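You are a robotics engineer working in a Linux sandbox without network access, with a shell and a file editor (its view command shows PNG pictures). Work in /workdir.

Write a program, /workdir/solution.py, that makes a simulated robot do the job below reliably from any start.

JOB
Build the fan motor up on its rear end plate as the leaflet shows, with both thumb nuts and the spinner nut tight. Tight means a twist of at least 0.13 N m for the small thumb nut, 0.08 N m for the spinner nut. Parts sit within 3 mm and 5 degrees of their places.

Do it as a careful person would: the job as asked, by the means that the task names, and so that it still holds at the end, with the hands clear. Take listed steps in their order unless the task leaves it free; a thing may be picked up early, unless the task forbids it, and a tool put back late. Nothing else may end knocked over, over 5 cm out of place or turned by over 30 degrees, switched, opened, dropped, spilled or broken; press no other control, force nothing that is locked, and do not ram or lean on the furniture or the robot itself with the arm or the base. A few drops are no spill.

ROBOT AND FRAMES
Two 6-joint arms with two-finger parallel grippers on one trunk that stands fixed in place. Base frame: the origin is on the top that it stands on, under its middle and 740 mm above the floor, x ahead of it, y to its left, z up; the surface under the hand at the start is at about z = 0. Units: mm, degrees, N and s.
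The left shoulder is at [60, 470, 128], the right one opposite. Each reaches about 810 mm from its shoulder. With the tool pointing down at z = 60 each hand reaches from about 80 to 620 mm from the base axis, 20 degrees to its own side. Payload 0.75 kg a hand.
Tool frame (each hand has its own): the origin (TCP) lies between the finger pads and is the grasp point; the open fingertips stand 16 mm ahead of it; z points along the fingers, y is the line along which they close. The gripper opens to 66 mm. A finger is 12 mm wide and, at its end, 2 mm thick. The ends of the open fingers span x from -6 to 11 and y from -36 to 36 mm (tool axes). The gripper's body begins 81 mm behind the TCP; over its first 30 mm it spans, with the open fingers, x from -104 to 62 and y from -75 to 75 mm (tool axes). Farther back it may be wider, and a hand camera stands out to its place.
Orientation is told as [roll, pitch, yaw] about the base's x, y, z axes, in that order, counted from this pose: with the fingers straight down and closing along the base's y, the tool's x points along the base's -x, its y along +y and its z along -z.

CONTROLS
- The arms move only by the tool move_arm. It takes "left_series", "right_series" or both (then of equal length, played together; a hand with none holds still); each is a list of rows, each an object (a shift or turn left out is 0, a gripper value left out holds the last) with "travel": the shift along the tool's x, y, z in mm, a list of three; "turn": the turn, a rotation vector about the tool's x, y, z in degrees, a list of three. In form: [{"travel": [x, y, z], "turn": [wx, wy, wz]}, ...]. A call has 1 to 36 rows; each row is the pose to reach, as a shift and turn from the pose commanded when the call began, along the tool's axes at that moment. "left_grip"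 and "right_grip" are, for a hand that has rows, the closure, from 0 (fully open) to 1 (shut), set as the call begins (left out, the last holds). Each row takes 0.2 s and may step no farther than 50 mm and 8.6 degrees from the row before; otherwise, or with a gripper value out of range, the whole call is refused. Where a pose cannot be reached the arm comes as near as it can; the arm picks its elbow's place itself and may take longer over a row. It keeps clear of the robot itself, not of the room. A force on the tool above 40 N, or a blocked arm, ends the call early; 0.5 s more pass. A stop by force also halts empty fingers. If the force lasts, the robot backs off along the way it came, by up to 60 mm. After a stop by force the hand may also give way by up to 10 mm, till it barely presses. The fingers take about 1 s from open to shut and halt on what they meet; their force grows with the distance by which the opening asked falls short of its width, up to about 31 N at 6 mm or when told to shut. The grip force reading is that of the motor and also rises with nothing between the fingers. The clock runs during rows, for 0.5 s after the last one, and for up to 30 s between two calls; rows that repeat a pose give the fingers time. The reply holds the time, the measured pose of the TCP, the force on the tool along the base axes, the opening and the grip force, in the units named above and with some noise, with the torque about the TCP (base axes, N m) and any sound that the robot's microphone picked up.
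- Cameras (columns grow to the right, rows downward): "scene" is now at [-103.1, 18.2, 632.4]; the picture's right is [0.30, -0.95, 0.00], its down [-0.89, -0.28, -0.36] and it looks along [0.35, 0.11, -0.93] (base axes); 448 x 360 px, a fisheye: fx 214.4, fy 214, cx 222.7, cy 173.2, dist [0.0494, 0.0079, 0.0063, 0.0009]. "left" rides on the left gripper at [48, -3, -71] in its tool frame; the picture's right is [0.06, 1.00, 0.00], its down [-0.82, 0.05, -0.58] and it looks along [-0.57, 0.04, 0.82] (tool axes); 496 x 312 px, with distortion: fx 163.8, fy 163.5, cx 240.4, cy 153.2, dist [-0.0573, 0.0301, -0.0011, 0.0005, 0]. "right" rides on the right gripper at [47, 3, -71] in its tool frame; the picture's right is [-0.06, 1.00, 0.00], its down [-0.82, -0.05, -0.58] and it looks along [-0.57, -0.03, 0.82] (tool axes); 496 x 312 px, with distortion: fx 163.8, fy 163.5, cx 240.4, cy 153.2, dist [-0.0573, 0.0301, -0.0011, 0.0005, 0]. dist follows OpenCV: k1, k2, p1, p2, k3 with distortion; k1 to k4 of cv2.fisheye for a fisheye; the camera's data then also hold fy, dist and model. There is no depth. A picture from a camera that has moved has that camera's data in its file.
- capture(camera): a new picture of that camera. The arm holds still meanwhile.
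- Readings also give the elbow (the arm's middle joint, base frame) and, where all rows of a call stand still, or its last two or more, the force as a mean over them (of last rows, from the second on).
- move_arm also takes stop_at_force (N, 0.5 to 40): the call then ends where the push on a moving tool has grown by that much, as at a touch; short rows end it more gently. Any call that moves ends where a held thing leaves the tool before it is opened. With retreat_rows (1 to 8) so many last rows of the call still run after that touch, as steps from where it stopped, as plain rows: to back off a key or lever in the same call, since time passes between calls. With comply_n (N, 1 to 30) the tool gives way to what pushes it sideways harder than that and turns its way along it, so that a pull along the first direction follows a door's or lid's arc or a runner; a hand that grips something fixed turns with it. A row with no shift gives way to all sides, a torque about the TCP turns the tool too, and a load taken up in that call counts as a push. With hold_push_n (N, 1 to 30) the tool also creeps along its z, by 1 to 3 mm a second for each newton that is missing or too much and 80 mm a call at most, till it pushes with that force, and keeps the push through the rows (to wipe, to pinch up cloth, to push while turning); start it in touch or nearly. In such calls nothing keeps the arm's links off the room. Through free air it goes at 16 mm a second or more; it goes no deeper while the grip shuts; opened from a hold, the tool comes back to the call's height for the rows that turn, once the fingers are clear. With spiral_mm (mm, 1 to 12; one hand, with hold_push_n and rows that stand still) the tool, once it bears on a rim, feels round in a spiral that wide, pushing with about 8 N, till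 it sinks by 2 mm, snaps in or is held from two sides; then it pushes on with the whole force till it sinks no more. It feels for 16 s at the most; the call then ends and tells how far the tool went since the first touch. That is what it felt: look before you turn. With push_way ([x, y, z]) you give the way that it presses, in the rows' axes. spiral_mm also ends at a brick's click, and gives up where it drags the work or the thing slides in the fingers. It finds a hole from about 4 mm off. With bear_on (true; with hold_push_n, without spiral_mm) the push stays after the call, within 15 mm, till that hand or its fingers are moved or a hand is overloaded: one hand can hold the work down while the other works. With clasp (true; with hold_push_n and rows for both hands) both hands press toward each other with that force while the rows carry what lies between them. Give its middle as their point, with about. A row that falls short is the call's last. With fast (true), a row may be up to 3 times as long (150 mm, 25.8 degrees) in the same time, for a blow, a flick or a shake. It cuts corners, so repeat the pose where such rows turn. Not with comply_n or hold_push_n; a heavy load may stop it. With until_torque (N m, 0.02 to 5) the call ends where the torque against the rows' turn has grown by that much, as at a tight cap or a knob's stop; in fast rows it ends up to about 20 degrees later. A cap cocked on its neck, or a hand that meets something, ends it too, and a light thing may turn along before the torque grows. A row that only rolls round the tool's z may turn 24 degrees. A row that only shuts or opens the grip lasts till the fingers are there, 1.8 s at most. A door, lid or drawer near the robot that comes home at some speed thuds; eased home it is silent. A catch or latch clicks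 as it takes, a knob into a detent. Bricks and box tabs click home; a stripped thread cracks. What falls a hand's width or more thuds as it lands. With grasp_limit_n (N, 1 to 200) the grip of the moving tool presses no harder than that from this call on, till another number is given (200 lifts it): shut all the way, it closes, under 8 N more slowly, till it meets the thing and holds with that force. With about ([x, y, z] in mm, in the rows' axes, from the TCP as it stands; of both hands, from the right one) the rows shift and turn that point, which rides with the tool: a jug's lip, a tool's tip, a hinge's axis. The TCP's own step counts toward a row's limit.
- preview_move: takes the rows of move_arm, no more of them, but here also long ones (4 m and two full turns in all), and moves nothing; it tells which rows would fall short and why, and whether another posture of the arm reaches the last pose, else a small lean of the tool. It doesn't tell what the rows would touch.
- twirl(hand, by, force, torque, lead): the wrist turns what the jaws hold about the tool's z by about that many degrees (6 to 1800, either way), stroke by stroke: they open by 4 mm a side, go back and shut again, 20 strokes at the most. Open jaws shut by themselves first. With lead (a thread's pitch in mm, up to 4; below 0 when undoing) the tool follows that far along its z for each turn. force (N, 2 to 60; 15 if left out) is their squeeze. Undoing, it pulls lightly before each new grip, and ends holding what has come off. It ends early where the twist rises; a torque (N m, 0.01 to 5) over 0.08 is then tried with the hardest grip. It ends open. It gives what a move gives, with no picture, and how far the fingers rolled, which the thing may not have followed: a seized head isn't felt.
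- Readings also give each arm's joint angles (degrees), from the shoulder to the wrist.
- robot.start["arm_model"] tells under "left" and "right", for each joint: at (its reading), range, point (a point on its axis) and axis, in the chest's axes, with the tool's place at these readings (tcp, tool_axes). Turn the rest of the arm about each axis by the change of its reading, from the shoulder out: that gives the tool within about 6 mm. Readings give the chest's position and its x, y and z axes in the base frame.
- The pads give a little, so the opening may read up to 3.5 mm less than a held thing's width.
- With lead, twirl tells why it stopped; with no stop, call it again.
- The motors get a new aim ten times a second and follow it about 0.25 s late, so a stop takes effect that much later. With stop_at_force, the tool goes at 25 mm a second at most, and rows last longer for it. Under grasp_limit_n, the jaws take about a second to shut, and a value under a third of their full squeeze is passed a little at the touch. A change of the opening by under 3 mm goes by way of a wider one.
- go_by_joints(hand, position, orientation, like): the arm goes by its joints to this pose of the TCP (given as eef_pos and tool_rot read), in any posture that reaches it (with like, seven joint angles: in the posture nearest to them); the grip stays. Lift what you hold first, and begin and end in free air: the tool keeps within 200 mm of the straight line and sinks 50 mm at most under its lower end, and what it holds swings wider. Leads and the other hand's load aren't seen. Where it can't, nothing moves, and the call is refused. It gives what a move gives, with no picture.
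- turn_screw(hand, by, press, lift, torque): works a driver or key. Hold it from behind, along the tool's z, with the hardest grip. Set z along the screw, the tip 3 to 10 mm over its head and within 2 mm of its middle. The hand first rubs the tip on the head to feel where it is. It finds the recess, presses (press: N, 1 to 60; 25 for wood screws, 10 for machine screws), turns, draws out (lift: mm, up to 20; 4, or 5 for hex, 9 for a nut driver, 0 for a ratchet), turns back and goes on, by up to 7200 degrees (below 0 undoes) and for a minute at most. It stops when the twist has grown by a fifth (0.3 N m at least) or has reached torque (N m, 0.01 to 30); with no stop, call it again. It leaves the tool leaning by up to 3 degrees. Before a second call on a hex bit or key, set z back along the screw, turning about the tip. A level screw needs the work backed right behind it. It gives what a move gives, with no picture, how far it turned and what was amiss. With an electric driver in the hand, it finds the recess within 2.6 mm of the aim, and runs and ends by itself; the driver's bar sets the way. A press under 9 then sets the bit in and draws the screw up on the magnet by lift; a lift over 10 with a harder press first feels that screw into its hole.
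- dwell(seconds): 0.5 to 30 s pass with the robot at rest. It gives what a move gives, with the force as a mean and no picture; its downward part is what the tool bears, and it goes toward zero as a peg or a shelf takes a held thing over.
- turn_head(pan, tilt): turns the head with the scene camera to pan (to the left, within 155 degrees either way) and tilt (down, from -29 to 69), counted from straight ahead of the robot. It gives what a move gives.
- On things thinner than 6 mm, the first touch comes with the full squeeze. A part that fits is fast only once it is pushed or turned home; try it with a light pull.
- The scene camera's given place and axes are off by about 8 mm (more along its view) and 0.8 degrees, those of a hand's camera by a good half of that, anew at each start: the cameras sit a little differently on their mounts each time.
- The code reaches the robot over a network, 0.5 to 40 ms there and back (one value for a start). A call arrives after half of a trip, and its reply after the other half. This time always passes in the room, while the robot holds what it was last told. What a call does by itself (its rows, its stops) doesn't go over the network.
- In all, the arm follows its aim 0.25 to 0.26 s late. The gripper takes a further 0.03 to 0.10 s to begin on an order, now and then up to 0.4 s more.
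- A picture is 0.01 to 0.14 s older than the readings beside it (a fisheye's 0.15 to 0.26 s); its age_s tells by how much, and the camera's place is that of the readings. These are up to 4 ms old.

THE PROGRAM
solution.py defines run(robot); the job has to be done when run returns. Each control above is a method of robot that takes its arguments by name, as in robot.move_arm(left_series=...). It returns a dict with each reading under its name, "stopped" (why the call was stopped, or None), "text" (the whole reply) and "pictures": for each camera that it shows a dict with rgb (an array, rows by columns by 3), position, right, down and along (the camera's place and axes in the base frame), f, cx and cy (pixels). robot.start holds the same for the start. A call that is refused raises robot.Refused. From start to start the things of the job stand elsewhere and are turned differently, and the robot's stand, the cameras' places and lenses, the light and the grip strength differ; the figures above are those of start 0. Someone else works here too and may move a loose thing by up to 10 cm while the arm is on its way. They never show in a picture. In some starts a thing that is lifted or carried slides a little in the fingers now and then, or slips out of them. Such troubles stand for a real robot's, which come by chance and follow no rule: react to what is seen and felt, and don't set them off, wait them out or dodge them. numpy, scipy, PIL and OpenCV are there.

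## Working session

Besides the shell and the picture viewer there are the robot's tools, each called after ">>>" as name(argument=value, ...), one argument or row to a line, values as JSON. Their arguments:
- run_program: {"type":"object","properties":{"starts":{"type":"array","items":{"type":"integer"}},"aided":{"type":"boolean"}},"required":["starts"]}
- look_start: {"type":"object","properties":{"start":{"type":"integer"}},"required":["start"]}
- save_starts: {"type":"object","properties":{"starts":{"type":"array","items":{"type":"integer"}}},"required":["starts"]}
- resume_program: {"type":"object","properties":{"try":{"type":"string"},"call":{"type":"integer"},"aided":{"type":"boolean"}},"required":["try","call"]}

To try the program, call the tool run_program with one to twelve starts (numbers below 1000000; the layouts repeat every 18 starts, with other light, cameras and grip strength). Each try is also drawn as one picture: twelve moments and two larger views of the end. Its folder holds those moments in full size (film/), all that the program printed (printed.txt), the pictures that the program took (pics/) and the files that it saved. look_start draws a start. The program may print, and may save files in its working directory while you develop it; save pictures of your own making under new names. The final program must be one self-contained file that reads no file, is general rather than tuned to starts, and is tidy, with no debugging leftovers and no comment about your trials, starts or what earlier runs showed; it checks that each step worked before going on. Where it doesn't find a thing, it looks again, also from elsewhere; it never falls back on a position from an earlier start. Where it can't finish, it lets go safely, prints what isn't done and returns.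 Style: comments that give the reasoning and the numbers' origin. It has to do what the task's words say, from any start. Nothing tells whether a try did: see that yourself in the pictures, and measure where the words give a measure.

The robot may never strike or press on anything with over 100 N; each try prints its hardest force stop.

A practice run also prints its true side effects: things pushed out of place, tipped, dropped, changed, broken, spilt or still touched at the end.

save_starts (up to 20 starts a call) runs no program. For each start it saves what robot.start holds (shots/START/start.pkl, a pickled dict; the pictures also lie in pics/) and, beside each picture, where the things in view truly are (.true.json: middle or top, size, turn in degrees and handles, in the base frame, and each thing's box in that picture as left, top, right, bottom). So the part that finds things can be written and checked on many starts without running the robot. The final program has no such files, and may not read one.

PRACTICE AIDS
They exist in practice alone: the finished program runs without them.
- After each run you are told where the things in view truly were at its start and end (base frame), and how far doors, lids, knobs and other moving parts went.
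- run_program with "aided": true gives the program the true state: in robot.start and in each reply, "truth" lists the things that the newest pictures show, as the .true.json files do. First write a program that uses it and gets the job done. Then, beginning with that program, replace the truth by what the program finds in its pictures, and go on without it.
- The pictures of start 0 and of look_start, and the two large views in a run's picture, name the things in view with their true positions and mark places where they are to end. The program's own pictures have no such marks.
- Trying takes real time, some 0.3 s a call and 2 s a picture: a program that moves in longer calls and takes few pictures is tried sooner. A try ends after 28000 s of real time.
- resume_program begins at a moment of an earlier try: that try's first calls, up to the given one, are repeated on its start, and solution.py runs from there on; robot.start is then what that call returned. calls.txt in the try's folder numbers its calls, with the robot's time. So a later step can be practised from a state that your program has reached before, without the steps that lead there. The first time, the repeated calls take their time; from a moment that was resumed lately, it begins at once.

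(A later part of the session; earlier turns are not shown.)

```bash
cd /workdir && ls && wc -l src/*.py exp/*.py *.py && cat /tmp/bash_jobs.1000/a3f6556022a9/stdout | tail -120
```

```text
ba0.py
dev.py
devfit.py
ed.py
exp
fit0.py
kin.py
mk.py
pics
runs
shots
solution.py
src
start0
t1.py
t2.py
t3.py
t4.py
t5.py
t6.py
tools.py
v
    10 src/a_head.py
   115 src/b_kin.py
    95 src/c_view.py
   140 src/d_calib.py
   158 src/e_shapes.py
    90 src/f_edges.py
    66 src/g_parts.py
   130 src/h_arm.py
    36 src/i_room.py
   123 src/j_find.py
    63 exp/arm1.py
    21 exp/base.py
    34 exp/common.py
    68 exp/manip.py
    20 exp/survey.py
    28 exp/t.py
    89 ba0.py
    42 dev.py
    69 devfit.py
     2 ed.py
    27 fit0.py
    29 kin.py
     5 mk.py
   791 solution.py
    13 t1.py
    24 t2.py
    17 t3.py
    15 t4.py
    12 t5.py
     9 t6.py
    44 tools.py
  2385 total
1 t 15 75 6  plate:70,[21] stator:54 peller:69 rotor:49,?(520,291,0)[20]  plate:77 er nut:83 earing:55,54 collar:77 spacer:62 mb nut:84,71,?(446,281,3)[21] washer:69,66,?(386,-404,18)[44] sleeve:72,70,68,68,?(509,3,0)[23] 
   z [ 0.3  1.2  1.2  0.5  6.   1.1  0.5 -0.5  0.8 -1.1  0.4  0.4  0.2 -0.2  0.1  0.1  0.6 -0.7] plate tilt 7.8 yaw 98.7 fix [308.75  83.55  30.26] 0.8
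0 t 16 81 6  plate:63,[20] stator:53 peller:52,?(371,104,-3)[36] rotor:46,?(536,55,0)[25]  plate:81 er nut:70,?(119,88,-1)[26] earing:56,52,?(267,443,0)[24] collar:75 spacer:57 mb nut:71,61,?(318,280,-1)[24] washer:69,65,?(157,-51,0)[33] sleeve:77,71,66,62,?(264,-410,0)[20] 
   z [ 0.3  1.3  1.3  0.5  6.6  0.2  0.5  0.1  1.7  0.4  1.1  0.4  1.1  1.2  0.1 -0.4  0.8  2.4] plate tilt 7.2 yaw 52.1 fix [309.7   80.09  30.3 ] -0.0
2 t 19 96 5  plate:64,[21] stator:51 peller:88,?(515,62,-1)[23] rotor:49  plate:70 er nut:73,?(265,234,0)[24] earing:57,54 collar:76 spacer:34,?(366,246,3)[21] mb nut:65,?(78,-175,0)53,?(403,245,0)[32] washer:80,63,?(260,61,14)[39] sleeve:64,?(130,-51,-1)63,61,59,?(513,96,0)[32] 
   z [ 0.2 -0.7 -0.2  0.3  1.1  0.9 -0.7 -0.5  1.  -0.1  0.9 -0.3 -1.3 -1.5 -0.4 -0.3  0.2 -1.1] plate tilt 0.8 yaw 166.3 fix [307.75  32.86  30.21] 0.5
4 t 22 107 7  plate:68 stator:53 peller:88 rotor:52  plate:69 er nut:80 earing:48,35 collar:81 spacer:47 mb nut:74,73,?(397,259,1)[30] washer:64,61,?(390,-404,18)[44] sleeve:66,58,56,55,?(516,102,1)[35] 
   z [ 0.3 -0.9  0.2 -0.3  7.1  0.1 -0.4 -2.2  0.5  1.   0.6  0.8  0.2 -0.  -0.2 -0.4 -0.4  0.3] plate tilt 10.6 yaw 7.9 fix [311.87  83.68  30.32] 0.7
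6 t 24 85 5  plate:66,[20] stator:57 peller:84 rotor:56,?(530,249,0)[20]  plate:75 er nut:76 earing:61,61 collar:82 spacer:58 mb nut:67,?(426,220,1)33,?(389,220,2)[29] washer:78,?(367,77,1)29,?(58,217,0)[26] sleeve:?(61,206,0)69,68,61,?(555,182,0)29,?(520,194,1)[25] 
   z [-0.4 -0.8 -0.4  0.5 15.4  1.1  1.8  0.3  0.3  0.4  0.3  2.4 -1.   6.8  0.4 -0.5 -0.1  3.5] plate tilt 2.6 yaw 111.1 fix [306.73  30.14  29.55] -0.2
9 t 23 102 9  plate:73,[21] stator:55 peller:91 rotor:50  plate:67 er nut:82 earing:63,62 collar:?(135,36,0)76 spacer:50 mb nut:75,53,?(419,236,1)[33] washer:?(280,263,16)34,?(242,246,16)25,?(197,53,2)[33] sleeve:64,?(59,62,0)55,?(534,190,1)30,?(526,-42,0)23 
   z [ 0.1 -0.7 -0.8  0.9 20.2  0.8  1.1  0.5  0.6  0.9  0.8  1.3 -2.7 -2.5 -0.4 -1.2  4.9  2.3] plate tilt 3.4 yaw 23.2 fix [313.76  81.81  30.1 ] 0.3
10 t 22 125 6  plate:69,[28] stator:51 peller:61,?(360,293,1)[26] rotor:48,?(540,56,0)[23]  plate:82 er nut:73 earing:59,50,?(288,349,1)[24] collar:84 spacer:59 mb nut:71,68,?(400,298,2)[31] washer:65,59,?(382,-407,18)[44] sleeve:77,75,69,69,?(268,-410,0)[26] 
   z [ 0.   0.3  0.6  0.6 17.7 -0.3 -0.4 -0.1  0.3 -0.6 -0.5 -0.2 -0.2  0.7 -0.1  0.2  0.1 -0.2] plate tilt 0.6 yaw 168.2 fix [311.82  80.4   30.05] -0.1
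12 t 33 101 7  plate:64 stator:41 peller:86 rotor:66  plate:77 er nut:76,?(78,161,1)[27] earing:49,46 collar:?(97,8,3)83 spacer:57 mb nut:?(166,162,2)71,69,?(524,298,1)[22] washer:67,66,?(519,297,18)[42] sleeve:71,?(155,76,2)67,47,38 
   z [ 0.1  0.3 -0.6  0.1  2.8  1.3 -0.3 -0.6  1.   1.3  0.5 -0.3  1.9  1.1  0.3  0.9  0.9  1.4] plate tilt 0.7 yaw 103.5 fix [266.6   76.81  30.12] -0.7
```

```bash
cd /workdir && cat src/a_head.py src/b_kin.py src/c_view.py src/d_calib.py
```

```text
"""Builds the fan motor on its rear end plate, in the order of the leaflet."""
from dataclasses import dataclass

import cv2
import numpy as np
from scipy.optimize import least_squares
from scipy.spatial import ConvexHull
from scipy.spatial.transform import Rotation

UP = np.array([0.0, 0.0, 1.0])


# ---------------------------------------------------------------- kinematics

DOWN = np.diag([-1.0, 1.0, -1.0])       # tool axes at orientation [0, 0, 0]
# Link lengths, from robot.start["arm_model"].
UPPER_ARM = np.array([59.55, 0.0, 300.0])
FOREARM = 300.0
HAND = 200.0
TIP = np.array([3.3, 0.45, 16.0])       # the middle between the fingertips, in the tool frame
FULL_OPENING = 66.0
SIGN = {"left": 1, "right": -1}


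def turn(vector):
    """Rotation matrix of a rotation vector in degrees."""
    return Rotation.from_rotvec(vector, degrees=True).as_matrix()


def turn_between(a, b):
    """Rotation vector in degrees (outer frame) that takes the axes a to b."""
    return Rotation.from_matrix(b @ a.T).as_rotvec(degrees=True)


def about_y(angle):
    c, s = np.cos(np.radians(angle)), np.sin(np.radians(angle))
    return np.array([[c, 0, s], [0, 1, 0], [-s, 0, c]])


def about_z(angle):
    c, s = np.cos(np.radians(angle)), np.sin(np.radians(angle))
    return np.array([[c, -s, 0], [s, c, 0], [0, 0, 1]])


def tool_axes(yaw, pitch=0.0, roll=0.0):
    return Rotation.from_euler("xyz", [roll, pitch, yaw], degrees=True).as_matrix() @ DOWN


def wrap(angle, period=360.0):
    return (angle + period / 2) % period - period / 2


def shoulder(side):
    return np.array([60.0, 470.0 * SIGN[side], 128.0])


def forward(side, q):
    """Tool position and axes for six joint angles."""
    s = SIGN[side]
    axes = about_z(-s * q[0]) @ about_y(q[1])
    elbow = shoulder(side) + axes @ UPPER_ARM
    axes = axes @ about_y(q[2])
    wrist = elbow + axes[:, 2] * FOREARM
    axes = axes @ about_z(-s * q[3]) @ about_y(q[4]) @ about_z(-s * q[5])
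    return wrist + axes[:, 2] * HAND, axes


def inverse(side, position, axes):
    """Joint angles, elbow up. Beyond its reach the arm comes out straight."""
    s = SIGN[side]
    wrist = position - axes[:, 2] * HAND - shoulder(side)
    span, upper = np.linalg.norm(wrist), np.linalg.norm(UPPER_ARM)
    crank = np.arctan2(UPPER_ARM[0], UPPER_ARM[2])
    lift = np.arccos(np.clip((upper**2 + span**2 - FOREARM**2) / (2 * upper * span), -1, 1))
    bend = np.arccos(np.clip((span**2 - upper**2 - FOREARM**2) / (2 * upper * FOREARM), -1, 1))
    swing, q1, q2 = np.degrees([np.arctan2(wrist[1], wrist[0]),
                                np.arctan2(np.hypot(*wrist[:2]), wrist[2]) - lift - crank,
                                bend + crank])
    m = (about_z(swing) @ about_y(q1 + q2)).T @ axes
    q3, q4, q5 = np.degrees([np.arctan2(m[1, 2], m[0, 2]), np.arccos(m[2, 2]),
                             np.arctan2(m[2, 1], -m[2, 0])])
    return np.array([-s * swing, q1, q2, -s * q3, q4, -s * q5])


def gravity(side, q):
    """How much of its full gravity load each joint bears (about 1 when stretched out)."""
    upper = np.sin(np.radians(q[1] + 11.2))
    fore = np.sin(np.radians(q[1] + q[2]))
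    hand = about_y(q[1] + q[2]) @ about_z(-SIGN[side] * q[3]) @ about_y(q[4])[:, 2]
    return np.array([0, 0.75 * upper + 0.55 * fore + 0.2 * hand[0], fore + 0.35 * hand[0],
                     SIGN[side] * hand[1] * np.cos(np.radians(q[1] + q[2] - 90)), hand[0], 0])


# Where the hand cameras sit in the tool frame, by the data beside their pictures.
MOUNT = {"left": (np.array([47.7, -2.6, -71.8]), turn([-28.07, -26.47, 83.63])),
         "right": (np.array([47.3, 2.9, -71.5]), turn([-26.86, -28.53, 90.21]))}


class Errors:
    """How one arm truly stands, given its readings: offset and sag of each joint, seat of the camera."""

    SPREAD = np.array([0.8, 0.6, 0.7, 2.5, 2.5, 2.5, 0.3, 0.6, 0.4, 0.4, 3.5, 3.5, 3.5, 0.3, 0.3, 0.3])

    def __init__(self, side, values=None):
        self.side = side
        self.values = np.zeros(len(self.SPREAD)) if values is None else values

    def joint_error(self, q):
        return self.values[:6] + np.r_[0, self.values[6:10], 0] * gravity(self.side, q)

    def tool(self, q):
        return forward(self.side, q + self.joint_error(q))

    def mount(self):
        position, axes = MOUNT[self.side]
        return position + self.values[10:13], turn(self.values[13:16]) @ axes

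    def camera(self, q):
        (position, axes), (offset, turned) = self.tool(q), self.mount()
        return position + axes @ offset, axes @ turned

    def joints(self, position, axes):
        """The readings at which the tool truly has this pose."""
        true = inverse(self.side, position, axes)
        return true - self.joint_error(true - self.joint_error(true))


# ------------------------------------------------------------------ pictures

# The two edges of a finger that bound it in its hand's picture, each from the tip to 35 mm above it,
# counted from the middle of the fingertip's pad.
NEAR_EDGE = np.array([[4.95, 0.8, 0.0], [11.7, 17.06, -35.1]])
FAR_EDGE = np.array([[-5.0, 0.0, 0.0], [-17.85, 3.6, -35.1]])


def finger_outline(side, opening):
    """Points round one finger, in the tool frame, as its hand's camera sees it."""
    bulge = np.linspace(NEAR_EDGE[1] + [2, 60, 0], NEAR_EDGE[1] + [0.5, -1, 0], 8)
    near = np.linspace(NEAR_EDGE.mean(0), NEAR_EDGE[0], 4)
    far = np.linspace(FAR_EDGE[0], FAR_EDGE[0] + 2.3 * (FAR_EDGE[1] - FAR_EDGE[0]), 12)
    return (np.vstack([bulge, near, NEAR_EDGE[0] * [1, 0, 1], far]) + [0, opening / 2, 0]) * [1, side, 1] + TIP


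class View:
    """A picture of a hand camera, with the joint readings and the opening at that moment."""

    def __init__(self, picture, errors, q, opening):
        self.picture, self.rgb = picture, picture["rgb"]
        self.matrix = np.array([[picture["f"], 0, picture["cx"]], [0, picture["fy"], picture["cy"]], [0, 0, 1.0]])
        self.dist = np.array(picture["dist"], float)
        self.side, self.q, self.opening = errors.side, q, opening
        self.place(errors)
        self._tensor = None

    def place(self, errors):
        self.position, self.axes = errors.camera(self.q)
        self.tool_position, self.tool_axes = errors.tool(self.q)
        self._free = None

    def pixels(self, local):
        """Pixels of points in the camera's frame; those far out of view come to lie off the picture."""
        depth = np.maximum(local[..., 2], 1e-3)
        x, y = np.clip(local[..., 0] / depth, -2, 2), np.clip(local[..., 1] / depth, -2, 2)
        k1, k2, p1, p2 = self.dist[:4]
        r = x * x + y * y
        gain = 1 + k1 * r + k2 * r * r
        u = x * gain + 2 * p1 * x * y + p2 * (r + 2 * x * x)
        v = y * gain + 2 * p2 * x * y + p1 * (r + 2 * y * y)
        return np.stack([u * self.matrix[0, 0] + self.matrix[0, 2], v * self.matrix[1, 1] + self.matrix[1, 2]], -1)

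    def project(self, points):
        return self.pixels((points - self.position) @ self.axes)

    def local_rays(self, pixels):
        flat = cv2.undistortPoints(np.float64(pixels).reshape(-1, 1, 2), self.matrix, self.dist).reshape(-1, 2)
        rays = np.c_[flat, np.ones(len(flat))]
        return rays / np.linalg.norm(rays, axis=1, keepdims=True)

    def on_level(self, pixels, height):
        rays = self.local_rays(pixels) @ self.axes.T
        return self.position + rays * ((height - self.position[2]) / rays[:, 2])[:, None]

    def free(self):
        """Mask of the picture's part that the fingers leave free."""
        if self._free is None:
            mask = np.full(self.rgb.shape[:2], 255, np.uint8)
            for side in (-1, 1):
                outline = self.project(self.tool_position + finger_outline(side, self.opening) @ self.tool_axes.T)
                corner = [mask.shape[1] * (side + 1) / 2, mask.shape[0]]
                cv2.fillPoly(mask, [np.int32(np.round(np.vstack([outline, corner])))], 0)
            self._free = cv2.erode(mask, np.ones((5, 5), np.uint8), borderValue=0)
        return self._free

    def shows(self, points):
        ahead = (points - self.position) @ self.axes[:, 2] > 10
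        return ahead & (sample(self.free(), self.project(points), cv2.INTER_NEAREST) > 0)

    def table_colour(self):
        """The table's colour in this picture, which tells the light and the camera's cast."""
        spots = np.array([(x, y, 0.0) for x in range(40, 460, 10) for y in range(-280, 540, 10)])
        spots = spots[np.linalg.norm(spots[:, :2] - self.position[:2], axis=1) < 280]
        return np.median(sample(self.rgb, self.project(spots[self.shows(spots)])), axis=0)

    def tensor(self):
        """Colour gradient products (xx, xy, yy): an edge shows in them whichever side is brighter."""
        if self._tensor is None:
            image = cv2.GaussianBlur(np.float32(self.rgb), (0, 0), 0.6)
            gx = cv2.Scharr(image, -1, 1, 0, scale=1 / 32)
            gy = cv2.Scharr(image, -1, 0, 1, scale=1 / 32)
            self._tensor = np.dstack([(gx * gx).mean(2), (gx * gy).mean(2), (gy * gy).mean(2)])
        return self._tensor


def sample(image, pixels, how=cv2.INTER_LINEAR):
    """The image at an array of pixels (last axis: column, row); zero off the picture."""
    flat = np.float32(pixels).reshape(-1, 2)
    padded = np.zeros((len(flat) // 1024 + 1, 1024, 2), np.float32)
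    padded.reshape(-1, 2)[:len(flat)] = flat
    values = cv2.remap(image, padded, None, how).reshape(-1, *image.shape[2:])
    return values[:len(flat)].reshape(*pixels.shape[:-1], *image.shape[2:])


# --------------------------------------------------------------- calibration

def feature_tracks(views):
    """Spots seen in three or more views. Each is a list of (number of the view, ray in its camera)."""
    sift = cv2.SIFT_create(contrastThreshold=0.015, enable_precise_upscale=True)
    rays, descriptors = [], []
    for view in views:
        keys, found = sift.detectAndCompute(cv2.cvtColor(view.rgb, cv2.COLOR_RGB2GRAY), view.free())
        small = [i for i, key in enumerate(keys) if key.size < 8]     # large ones shift with the perspective
        rays.append(view.local_rays([keys[i].pt for i in small]) if len(small) > 1 else None)
        descriptors.append(found[small] if len(small) > 1 else None)
    parent = {}

    def root(node):
        while parent.setdefault(node, node) != node:
            node = parent[node]
        return node

    for i, one in enumerate(views):
        for j, other in enumerate(views[:i]):
            if rays[i] is None or rays[j] is None:
                continue
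            pairs = np.array([(best.queryIdx, best.trainIdx)
                              for best, second in cv2.BFMatcher().knnMatch(descriptors[i], descriptors[j], k=2)
                              if best.distance < 0.7 * second.distance]).reshape(-1, 2).astype(int)
            a, b = rays[i][pairs[:, 0]], rays[j][pairs[:, 1]]
            # Two rays of one spot lie in a plane with the baseline, to within the readings' error.
            normal = np.cross(a @ one.axes.T, one.position - other.position)
            near = abs((normal * (b @ other.axes.T)).sum(1)) < 0.15 * np.linalg.norm(normal, axis=1)
            if near.sum() < 10:
                continue
            a, b, pairs = a[near], b[near], pairs[near]
            _, good = cv2.findEssentialMat(a[:, :2] / a[:, 2:], b[:, :2] / b[:, 2:], np.eye(3), cv2.RANSAC, 0.999, 0.004)
            if good is not None and good.sum() >= 9:
                for x, y in pairs[good[:, 0] > 0]:
                    parent[root((i, x))] = root((j, y))
    groups = {}
    for node in list(parent):
        groups.setdefault(root(node), []).append(node)
    return [[(i, rays[i][k]) for i, k in g] for g in groups.values() if len(g) >= 3 and len(dict(g)) == len(g)]


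def triangulate(origins, rays, spots, weights):
    """The point nearest to the rays of each spot."""
    across = (np.eye(3) - rays[:, :, None] * rays[:, None, :]) * weights[:, None, None]
    terms = np.concatenate([across.reshape(-1, 9), np.einsum("nij,nj->ni", across, origins)], axis=1)
    sums = np.stack([np.bincount(spots, column) for column in terms.T], axis=1)
    return np.linalg.solve(sums[:, :9].reshape(-1, 3, 3) + 1e-12 * np.eye(3), sums[:, 9:, None])[..., 0]


def finger_shift(views, errors):
    """How far the open fingers show from where they should, in the tool frame."""
    # In the median of many pictures the fingers stay and the background is gone.
    median = np.uint8(np.median([view.rgb for view in views], axis=0))
    view = View({**views[0].picture, "rgb": median}, errors, views[0].q, FULL_OPENING)
    view.position, view.axes = errors.mount()
    outline = np.vstack([line(a + 0.1 * (b - a), a + 0.85 * (b - a), 1.0)
                         for a, b in (NEAR_EDGE, FAR_EDGE, (FAR_EDGE[0], NEAR_EDGE[0] * [1, 0, 1]))])
    outline[:, 1] += FULL_OPENING / 2
    outline = np.vstack([outline, outline * [1, -1, 1, 1, -1, 1]])
    points, tangents = outline[:, :3] + TIP, outline[:, 3:]
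    normals = edge_pixels(view, points, tangents)[1]
    level, deep = np.arange(-2, 2.1, 0.5), np.arange(-8, 8.1, 0.5)
    shifts = np.array([(x, y, z) for x in level for y in level for z in deep])
    shift = shifts[edge_strength(view, view.project(points + shifts[:, None]), normals).sum(1).argmax()]
    for _ in range(4):
        pixels = view.project(points + shift)
        distance, strength = nearest_edges(view, pixels, normals, 1.0)
        slope = ((view.project(points + shift + 0.01 * np.eye(3)[:, None]) - pixels) * normals).sum(2).T / 0.01
        weight = np.sqrt(strength / (1 + (distance / 0.4)**2))
        shift = shift + np.linalg.lstsq(slope * weight[:, None], distance * weight, rcond=None)[0]
    return shift


class Calibration:
    """Finds both arms' errors from views with open fingers, by making the views agree on where spots are."""

    def __init__(self, views, errors):
        self.views, self.errors = views, errors
        self.tracks = feature_tracks(views)
        self.levels = [np.nan] * len(self.tracks)
        self.expected, self.spread = np.zeros((2, len(Errors.SPREAD))), np.tile(Errors.SPREAD, (2, 1))
        self.adjust(8, 8, 4, 2, 1, 0.6)
        # The spots tell poorly how high a camera sits on its hand; the fingers in its picture tell it well.
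        for row, (side, each) in enumerate(errors.items()):
            each.values[12] -= finger_shift([view for view in views if view.side == side], each)[2]
            self.expected[row, 12], self.spread[row, 12] = each.values[12], 0.05
        self.adjust(2, 0.6)

    def add_landmarks(self, things):
        """Parts that stand on the table are spots whose height is known."""
        for thing in things:
            top, track = thing.kind.rings[0], []
            for view in nearest_views(self.views, thing, 12):
                seen, share = fit(thing, [view], [2, 2, 0, 0, 0, 0], reaches=(1.5, 1, 1))
                ray = (seen.at(z=top) - view.position) @ view.axes
                if share > 0.45:
                    track.append((self.views.index(view), ray / np.linalg.norm(ray)))
            if len(track) >= 4:
                self.tracks.append(track)
                self.levels.append(min(thing.kind.feet, key=lambda foot: abs(foot - thing.position[2])) + top)
        self.adjust(2, 1, 0.5, 0.4)

    def adjust(self, *tolerances):
        """One round for each tolerance (pixels); rays that miss by more count less."""
        seen_in = np.array([number for track in self.tracks for number, _ in track])
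        local = np.array([ray for track in self.tracks for _, ray in track])
        spots = np.repeat(np.arange(len(self.tracks)), [len(track) for track in self.tracks])
        levels, spread = np.array(self.levels), self.spread.ravel()

        def misfit(values):
            trial = {side: Errors(side, v) for side, v in zip(self.errors, np.split(values, 2))}
            poses = [trial[view.side].camera(view.q) for view in self.views]
            origins = np.array([p for p, _ in poses])[seen_in]
            rays = np.einsum("nij,nj->ni", np.array([a for _, a in poses])[seen_in], local)
            points = triangulate(origins, rays, spots, weights)
            ways = points[spots] - origins
            ranges = np.linalg.norm(ways, axis=1)
            return np.cross(rays, ways) / ranges[:, None] * self.views[0].matrix[0, 0], ranges, points

        def residuals(values):
            off, _, points = misfit(values)
            return np.r_[(off * np.sqrt(trust)[:, None]).ravel() / tolerance, (values - self.expected.ravel()) / spread,
                         np.arcsinh((points[:, 2] - levels)[~np.isnan(levels)] / tolerance)]

        values = np.concatenate([each.values for each in self.errors.values()])
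        weights = np.ones(len(spots))
        for tolerance in tolerances:
            off, ranges, _ = misfit(values)
            trust = 1 / (1 + (off**2).sum(1) / tolerance**2)
            weights = trust * (200 / np.maximum(ranges, 100))**2
            values = least_squares(residuals, values, x_scale=spread, max_nfev=2).x
        for each, found in zip(self.errors.values(), np.split(values, 2)):
            each.values = found
        for view in self.views:
            view.place(self.errors[view.side])
        off, _, points = misfit(values)
        self.points = points[np.bincount(spots, np.linalg.norm(off, axis=1) > 0.8) == 0]
```

```bash
cd /workdir && cat src/e_shapes.py src/f_edges.py src/g_parts.py
```

```text
# -------------------------------------------------------------------- shapes

def circle(centre, radius, height, spacing):
    """Points round a level circle, with their tangents."""
    angles = np.linspace(0, 2 * np.pi, max(8, int(2 * np.pi * radius / spacing)), endpoint=False)
    c, s, level = np.cos(angles), np.sin(angles), np.zeros(len(angles))
    return np.c_[centre[0] + radius * c, centre[1] + radius * s, level + height, -s, c, level]


def line(a, b, spacing):
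    """Points along a straight line, with their tangents."""
    a, b = np.array(a, float), np.array(b, float)
    length = np.linalg.norm(b - a)
    count = max(1, int(length / spacing))
    return np.c_[a + (b - a) * (np.arange(count)[:, None] + 0.5) / count, np.tile((b - a) / length, (count, 1))]


class Solid:
    """A convex body, bounded by planes, with upright round holes (x, y, diameter) through it."""

    def __init__(self, normals, offsets, holes=()):
        self.normals, self.offsets, self.holes = normals, offsets, holes

    def blocks(self, eye, points):
        """Which points this body hides from the eye. It counts 0.4 mm smaller, so that its own surface shows."""
        ways = points - eye
        room, rate = self.offsets - 0.4 - self.normals @ eye, ways @ self.normals.T
        with np.errstate(divide="ignore", invalid="ignore"):
            crossing = room / rate
        enter = np.where(rate < 0, crossing, 0).max(1).clip(0, 1)
        leave = np.where(rate >= 0, crossing, 1).min(1).clip(0, 1)
        blocked = enter < leave
        for *centre, diameter in self.holes:
            off = [np.linalg.norm(eye[:2] + t[:, None] * ways[:, :2] - centre, axis=1) for t in (enter, leave)]
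            blocked &= np.maximum(*off) > diameter / 2 + 0.4
        return blocked

    def edges(self, eye, spacing):
        return []

    def frame(self):
        """Edges and side lines, as seen from far off."""
        return self.edges(np.array([1e3, 0, 0]), 4.0) + self.edges(np.array([0, 1e3, 0]), 4.0)


def hull(points):
    planes = np.unique(ConvexHull(points).equations.round(4), axis=0)
    return planes[:, :3], -planes[:, 3]


class Prism(Solid):
    """An upright cylinder, or, given a corner radius, a rounded box. Rings are circles that show on its top."""

    def __init__(self, width, bottom, top, at=(0, 0), holes=(), rings=(), corner=None, length=None):
        self.bottom, self.top, self.at, self.rings = bottom, top, np.array(at, float), rings
        self.corner = width / 2 if corner is None else corner
        self.flats = np.array([width, length or width]) / 2 - self.corner
        sides = circle((0, 0), 1, 0, 2 * np.pi / 24.5)[:, :3]
        offsets = abs(sides[:, :2]) @ self.flats + self.corner + sides[:, :2] @ self.at
        super().__init__(np.vstack([sides, UP, -UP]), np.r_[offsets, top, -bottom], holes)

    def edges(self, eye, spacing):
        found = [circle(self.at, ring / 2, self.top, spacing) for ring in self.rings]
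        for height in (self.top, self.bottom):
            rim = circle(self.at, self.corner, height, spacing)
            rim[:, :2] += np.sign(rim[:, :2] - self.at + 1e-6) * self.flats
            found += [rim] + [circle(hole, hole[2] / 2, height, spacing) for hole in self.holes]
            if self.flats.any():
                (x, y), r = self.flats, self.corner
                shift = np.r_[self.at, height]
                found += [line(shift + [s * (x + r), -y, 0], shift + [s * (x + r), y, 0], spacing) for s in (-1, 1)]
                found += [line(shift + [-x, s * (y + r), 0], shift + [x, s * (y + r), 0], spacing) for s in (-1, 1)]
        away = eye[:2] - self.at
        distance = np.linalg.norm(away)
        if not self.flats.any() and distance > self.corner:
            # The outline of a cylinder's side: where the lines of sight graze it.
            steep = np.hypot(distance, eye[2] - self.top) / distance
            for sign in (-1, 1):
                angle = np.arctan2(away[1], away[0]) + sign * np.arccos(self.corner / distance)
                x, y = self.at + self.corner * np.array([np.cos(angle), np.sin(angle)])
                found.append(line((x, y, self.bottom), (x, y, self.top), spacing * steep))
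        return found


class Blades(Prism):
    """The disc that fan blades sweep: it hides things and is in the way, but has no edges to be seen."""

    def edges(self, eye, spacing):
        return []

    def frame(self):
        return [circle(self.at, self.corner * part, z, 4.0) for part in (1, 0.75, 0.5) for z in (self.bottom, self.top)]


class Dome(Solid):
    """The upper half of an upright spheroid."""

    def __init__(self, width, bottom, top):
        self.top = top
        self.radii, self.centre = np.array([width / 2, width / 2, top - bottom]), bottom * UP
        rings = [circle((0, 0), np.cos(tilt), np.sin(tilt), 0.4)[:, :3] for tilt in (0, 0.4, 0.8, 1.2)]
        super().__init__(*hull(np.vstack(rings + [UP]) * self.radii + self.centre))

    def edges(self, eye, spacing):
        # Scaled to a unit ball, its outline is the circle where the lines of sight graze it.
        eye = (eye - self.centre) / self.radii
        distance = np.linalg.norm(eye)
        axes = Rotation.align_vectors(eye, UP)[0].as_matrix()
        outline = circle((0, 0), np.sqrt(1 - distance**-2), 1 / distance, spacing / self.radii[0])
        points, tangents = outline[:, :3] @ axes.T, outline[:, 3:] @ axes.T
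        return [np.c_[points * self.radii + self.centre, tangents * self.radii / self.radii[0]][points[:, 2] > 0]]


class Thing:
    """A thing of some kind at a place: the middle of its foot, and its axes."""

    def __init__(self, kind, position, axes=None):
        self.kind, self.shape, self.position = kind, kind.shape, np.array(position, float)
        self.axes = np.eye(3) if axes is None else axes

    def within(self, origin, axes):
        """The thing as told in another frame."""
        return Thing(self.kind, (self.position - origin) @ axes, axes.T @ self.axes)

    def out_of(self, origin, axes):
        """The thing, so far told in another frame, as told in the base frame."""
        return Thing(self.kind, origin + axes @ self.position, axes @ self.axes)

    def cloud(self):
        """Points on its surface, about 5 mm apart."""
        return np.vstack([edge for solid in self.shape for edge in solid.frame()])[:, :3] @ self.axes.T + self.position

    def at(self, x=0.0, y=0.0, z=0.0):
        return self.position + self.axes @ [x, y, z]

    def yaw(self):
        return np.degrees(np.arctan2(self.axes[1, 0], self.axes[0, 0]))

    def tilt(self):
        return np.degrees(np.arccos(np.clip(self.axes[2, 2], -1, 1)))

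    def hides(self, eye, points):
        eye, points = (eye - self.position) @ self.axes, (points - self.position) @ self.axes
        return np.any([solid.blocks(eye, points) for solid in self.shape], axis=0)

    def edges(self, view, others=()):
        """The points of its edges that a view shows, about 1.5 pixels apart, with their tangents."""
        eye = (view.position - self.position) @ self.axes
        spacing = 1.5 * np.linalg.norm(eye) / view.matrix[0, 0]
        found = np.vstack([edge for solid in self.shape for edge in solid.edges(eye, spacing)])
        points, tangents = found[:, :3] @ self.axes.T + self.position, found[:, 3:] @ self.axes.T
        shown = view.shows(points)
        for thing in (self, *others):
            if shown.any():
                shown[shown] = ~thing.hides(view.position, points[shown])
        return points[shown], tangents[shown]


# -------------------------------------------------------------- edge fitting

def edge_pixels(view, points, tangents):
    """Where edge points show in a view, and the picture direction across each edge."""
    pixels = view.project(points)
    along = view.project(points + 0.1 * tangents) - pixels
    along /= np.linalg.norm(along, axis=1, keepdims=True) + 1e-9
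    return pixels, along[:, ::-1] * [-1, 1]


def edge_strength(view, pixels, normals):
    """Contrast across the given directions, less that along them, in grey levels per pixel."""
    xx, xy, yy = np.moveaxis(sample(view.tensor(), pixels), -1, 0)
    nx, ny = normals[..., 0], normals[..., 1]
    return np.sqrt(np.maximum((xx - yy) * (nx * nx - ny * ny) + 4 * xy * nx * ny, 0))


def nearest_edges(view, pixels, normals, reach):
    """For each point the signed distance to the best edge within reach, and that edge's strength."""
    steps = np.arange(-np.ceil(reach) - 1, np.ceil(reach) + 1.1)
    # The tensor is read at whole pixels along one axis, since interpolation would flatten the peaks.
    major = np.argmax(abs(normals), axis=1)
    index = np.arange(len(pixels))
    slope = normals[index, major]
    offsets = ((np.round(pixels[index, major]) - pixels[index, major])[:, None] + steps) / slope[:, None]
    profile = edge_strength(view, pixels[:, None] + offsets[..., None] * normals[:, None], normals[:, None])
    before, middle, after = profile[:, :-2], profile[:, 1:-1], profile[:, 2:]
    peak = (middle >= before) & (middle > after)
    shift = 0.5 * (before - after) / np.minimum(before - 2 * middle + after, -1e-6)
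    distance = offsets[:, 1:-1] + np.clip(shift, -0.5, 0.5) / slope[:, None]
    merit = np.where(peak & (abs(distance) <= reach), np.sqrt(middle) * np.exp(-(distance / reach)**2), 0)
    best = merit.argmax(1)
    return distance[index, best], np.where(merit[index, best] > 0, middle[index, best], 0)


def fit(thing, views, spread, others=(), frame=None, reaches=(2.5, 1.8, 1.3, 1.0, 1.0)):
    """Moves a thing till its edges lie on those of the pictures.

    spread tells how far it may shift (mm) and turn (degrees) along the axes of the frame.
    Returns the moved thing and the share of its edge points that found an edge."""
    frame = np.eye(3) if frame is None else frame
    spread, change, moved, share = np.maximum(spread, 1e-3), np.zeros(6), thing, 0.0
    for reach in reaches:
        rows, distances, strengths = [np.zeros((0, 6))], [[]], [[]]
        for view in views:
            points, tangents = moved.edges(view, others)
            if len(points):
                pixels, normals = edge_pixels(view, points, tangents)
                distance, strength = nearest_edges(view, pixels, normals, reach)
                slope = ((view.project(points + 0.01 * frame.T[:, None]) - pixels) * normals).sum(2).T / 0.01
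                rows.append(np.c_[slope, np.radians(np.cross((points - moved.position) @ frame, slope))])
                distances.append(distance)
                strengths.append(strength)
        rows, distance, strength = np.vstack(rows), np.concatenate(distances), np.concatenate(strengths)
        step = np.zeros(6)
        for _ in range(4):
            # Half a pixel of error for each point, as neighbours share theirs; faint edges count less.
            weight = strength**2 / (strength**2 + 36) / (1 + ((distance - rows @ step) / (0.4 * reach))**2) / 0.25
            step = np.linalg.solve(rows.T @ (rows * weight[:, None]) + np.diag(spread**-2),
                                   rows.T @ (weight * distance) - change / spread**2)
        change += step
        moved = Thing(thing.kind, thing.position + frame @ change[:3], turn(frame @ change[3:]) @ thing.axes)
        share = ((strength > 2.5) & (abs(distance - rows @ step) < 0.7)).sum() / max(len(distance), 12)
    return moved, share


def search(thing, views, radius, turns=((0, 0, 0),), others=(), heights=(0,)):
    """Tries the thing at level shifts up to the radius, at the given turns about its own axes and heights.

    Returns the best and its score (0 to 1)."""
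    pixel = min(np.linalg.norm(view.position - thing.position) / view.matrix[0, 0] for view in views)
    steps = np.arange(-np.ceil(radius / pixel), np.ceil(radius / pixel) + 1) * pixel
    shifts = np.array([(x, y, z) for x in steps for y in steps for z in heights if np.hypot(x, y) <= radius])
    best = (thing, 0.0)
    for vector in turns:
        turned = Thing(thing.kind, thing.position, thing.axes @ turn(vector))
        total, count = np.zeros(len(shifts)), 0
        for view in views:
            points, tangents = (each[::max(1, len(each) // 120)] for each in turned.edges(view, others))
            if len(points):
                normals = edge_pixels(view, points, tangents)[1]
                strength = edge_strength(view, view.project(points + shifts[:, None]), normals)
                total += (strength / (strength + 6)).sum(1)
                count += len(points)
        score = total.max() / max(count, 12)
        if score > best[1]:
            best = (Thing(thing.kind, thing.position + shifts[total.argmax()], turned.axes), score)
    return best


# --------------------------------------------------------------------- parts

@dataclass(eq=False)
class Kind:
    """What the parts of one kind have in common. Sizes and colours are measured from pictures of them."""
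    name: str
    shape: list             # solids, standing on z = 0
    rings: tuple            # a height, and the diameters of circles there that show from above
    paint: tuple            # diameter and height of a circle on which it has its colour
    colour: tuple           # logarithms of red / green, blue / green and brightness, against the table's
    colour_spread: tuple
    width: float = 0.0      # where it is gripped
    grip: float = 0.0       # the fingertips above its foot
    feet: tuple = (0.0,)    # heights at which it may lie
    square: bool = False

    @property
    def height(self):
        return max(solid.top for solid in self.shape)


def ring(width, height, bore, rings=()):
    return [Prism(width, 0, height, holes=[(0, 0, bore)], rings=rings)]


CENTRE = (0.0, 0.0)
STUDS = [(22.75, -22.75), (-22.75, 22.75)]
VENTS = [(19.05, 19.05, 9.7), (-19.05, -19.05, 9.7)]
PLATE_LEVEL = 30.0          # the rear end plate's top above the table: the fixture's z = 0
STUD_TOP = 70.0
RAIL = 17.0                 # the wooden rests that bearings and washers lie on

FIXTURE = Kind("rear end plate",
               [Prism(58, -4, 0, corner=6.4, holes=VENTS + [(0, 0, 9.3)]), Prism(25.3, 0, 2.6, holes=[(0, 0, 21.2)]),
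                Prism(73.4, -PLATE_LEVEL, -18.2, corner=4, length=111.7)]
               + [Prism(5, 0, STUD_TOP, at=stud) for stud in STUDS]
               + [Prism(8, -18.2, -18.1, at=(x, y)) for x in (-28.9, 28.9) for y in (-49, 49)],
               (3, (24, 9.3)), (36, 0), (-0.1, 0.19, 0.42), (0.06, 0.07, 0.25), feet=(PLATE_LEVEL,))
BEARING = Kind("bearing", ring(22, 7, 8, rings=(17.6, 12.2)),
               (7, (22, 12.2)), (15, 7), (-0.08, 0.17, -0.25), (0.06, 0.07, 0.3), 22, 3.8, (RAIL, 0))
SLEEVE = Kind("sleeve", ring(11.9, 16, 6.4),
              (16, (11.9, 6.4)), (9, 14), (-0.09, 0.16, 0.23), (0.06, 0.07, 0.25), 12, 10)
STATOR = Kind("stator", [Prism(58, 8, 28, corner=6.6, holes=[(*stud, 8) for stud in STUDS] + [(0, 0, 32.3)]),
                         Prism(49, 28, 34.5, holes=[(0, 0, 34.4)]), Prism(49, 0, 8, holes=[(0, 0, 34.4)])],
              (33, (49, 34.4)), (42, 34), (0.38, -0.26, -0.36), (0.12, 0.12, 0.3), 58, 15, square=True)
ROTOR = Kind("rotor", [Prism(7, 0, 26), Prism(30, 26, 45), Prism(7, 45, 91.5), Prism(5.3, 91.5, 127)],
             (45, (30,)), (20, 45), (-0.09, 0.17, 0.1), (0.06, 0.07, 0.3), 7, 82)
SPACER = Kind("red spacer", ring(13.8, 12.5, 7.8),
              (13, (13.8, 7.8)), (10.5, 11), (0.7, 0.1, -0.33), (0.22, 0.1, 0.3), 14, 6)
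PLATE = Kind("front end plate", [Prism(58, 0, 4, corner=6.4, holes=[(*stud, 6.2) for stud in STUDS] + VENTS + [(0, 0, 9.6)]),
                                 Prism(25.4, 4, 9, holes=[(0, 0, 9.6)])],
             (9, (25.4, 9.6)), (36, 4), (-0.12, 0.18, 0.38), (0.06, 0.07, 0.25), 58, 0.8, (0, 7, 15), square=True)
WASHER = Kind("washer", ring(14.4, 2.3, 7),
              (3, (14.4, 7)), (10.7, 2), (0.0, 0.07, -0.5), (0.1, 0.1, 0.25), 14.5, -0.5, (RAIL, 0))
NUT = Kind("thumb nut", ring(16.5, 14, 6.5),
           (13, (16.5, 6.5)), (11.5, 13), (0.02, -0.4, 0.1), (0.12, 0.16, 0.4), 16.5, 6)
COLLAR = Kind("blue collar", ring(17.8, 8.3, 6.2),
              (9, (17.8, 6.2)), (12, 8), (-0.38, 0.59, -0.03), (0.14, 0.14, 0.3), 18, 2.5)
IMPELLER = Kind("impeller", ring(28, 21.5, 7.5) + [Blades(120, 0, 12)],
                (20, (28, 7.5)), (20, 21), (-0.75, 0.21, -0.04), (0.22, 0.1, 0.3), 28, 17)
SPINNER = Kind("spinner nut", [Prism(23.4, 0, 10), Dome(22.3, 10, 23.3)],
               (9, (23.4,)), (14, 18), (-0.05, 0.16, -0.86), (0.08, 0.08, 0.28), 23.5, 3.5)
# Large things first: their holes and rims look like small rings.
KINDS = [FIXTURE, STATOR, IMPELLER, ROTOR, PLATE, SPINNER, BEARING, COLLAR, SPACER, NUT, WASHER, SLEEVE]
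```

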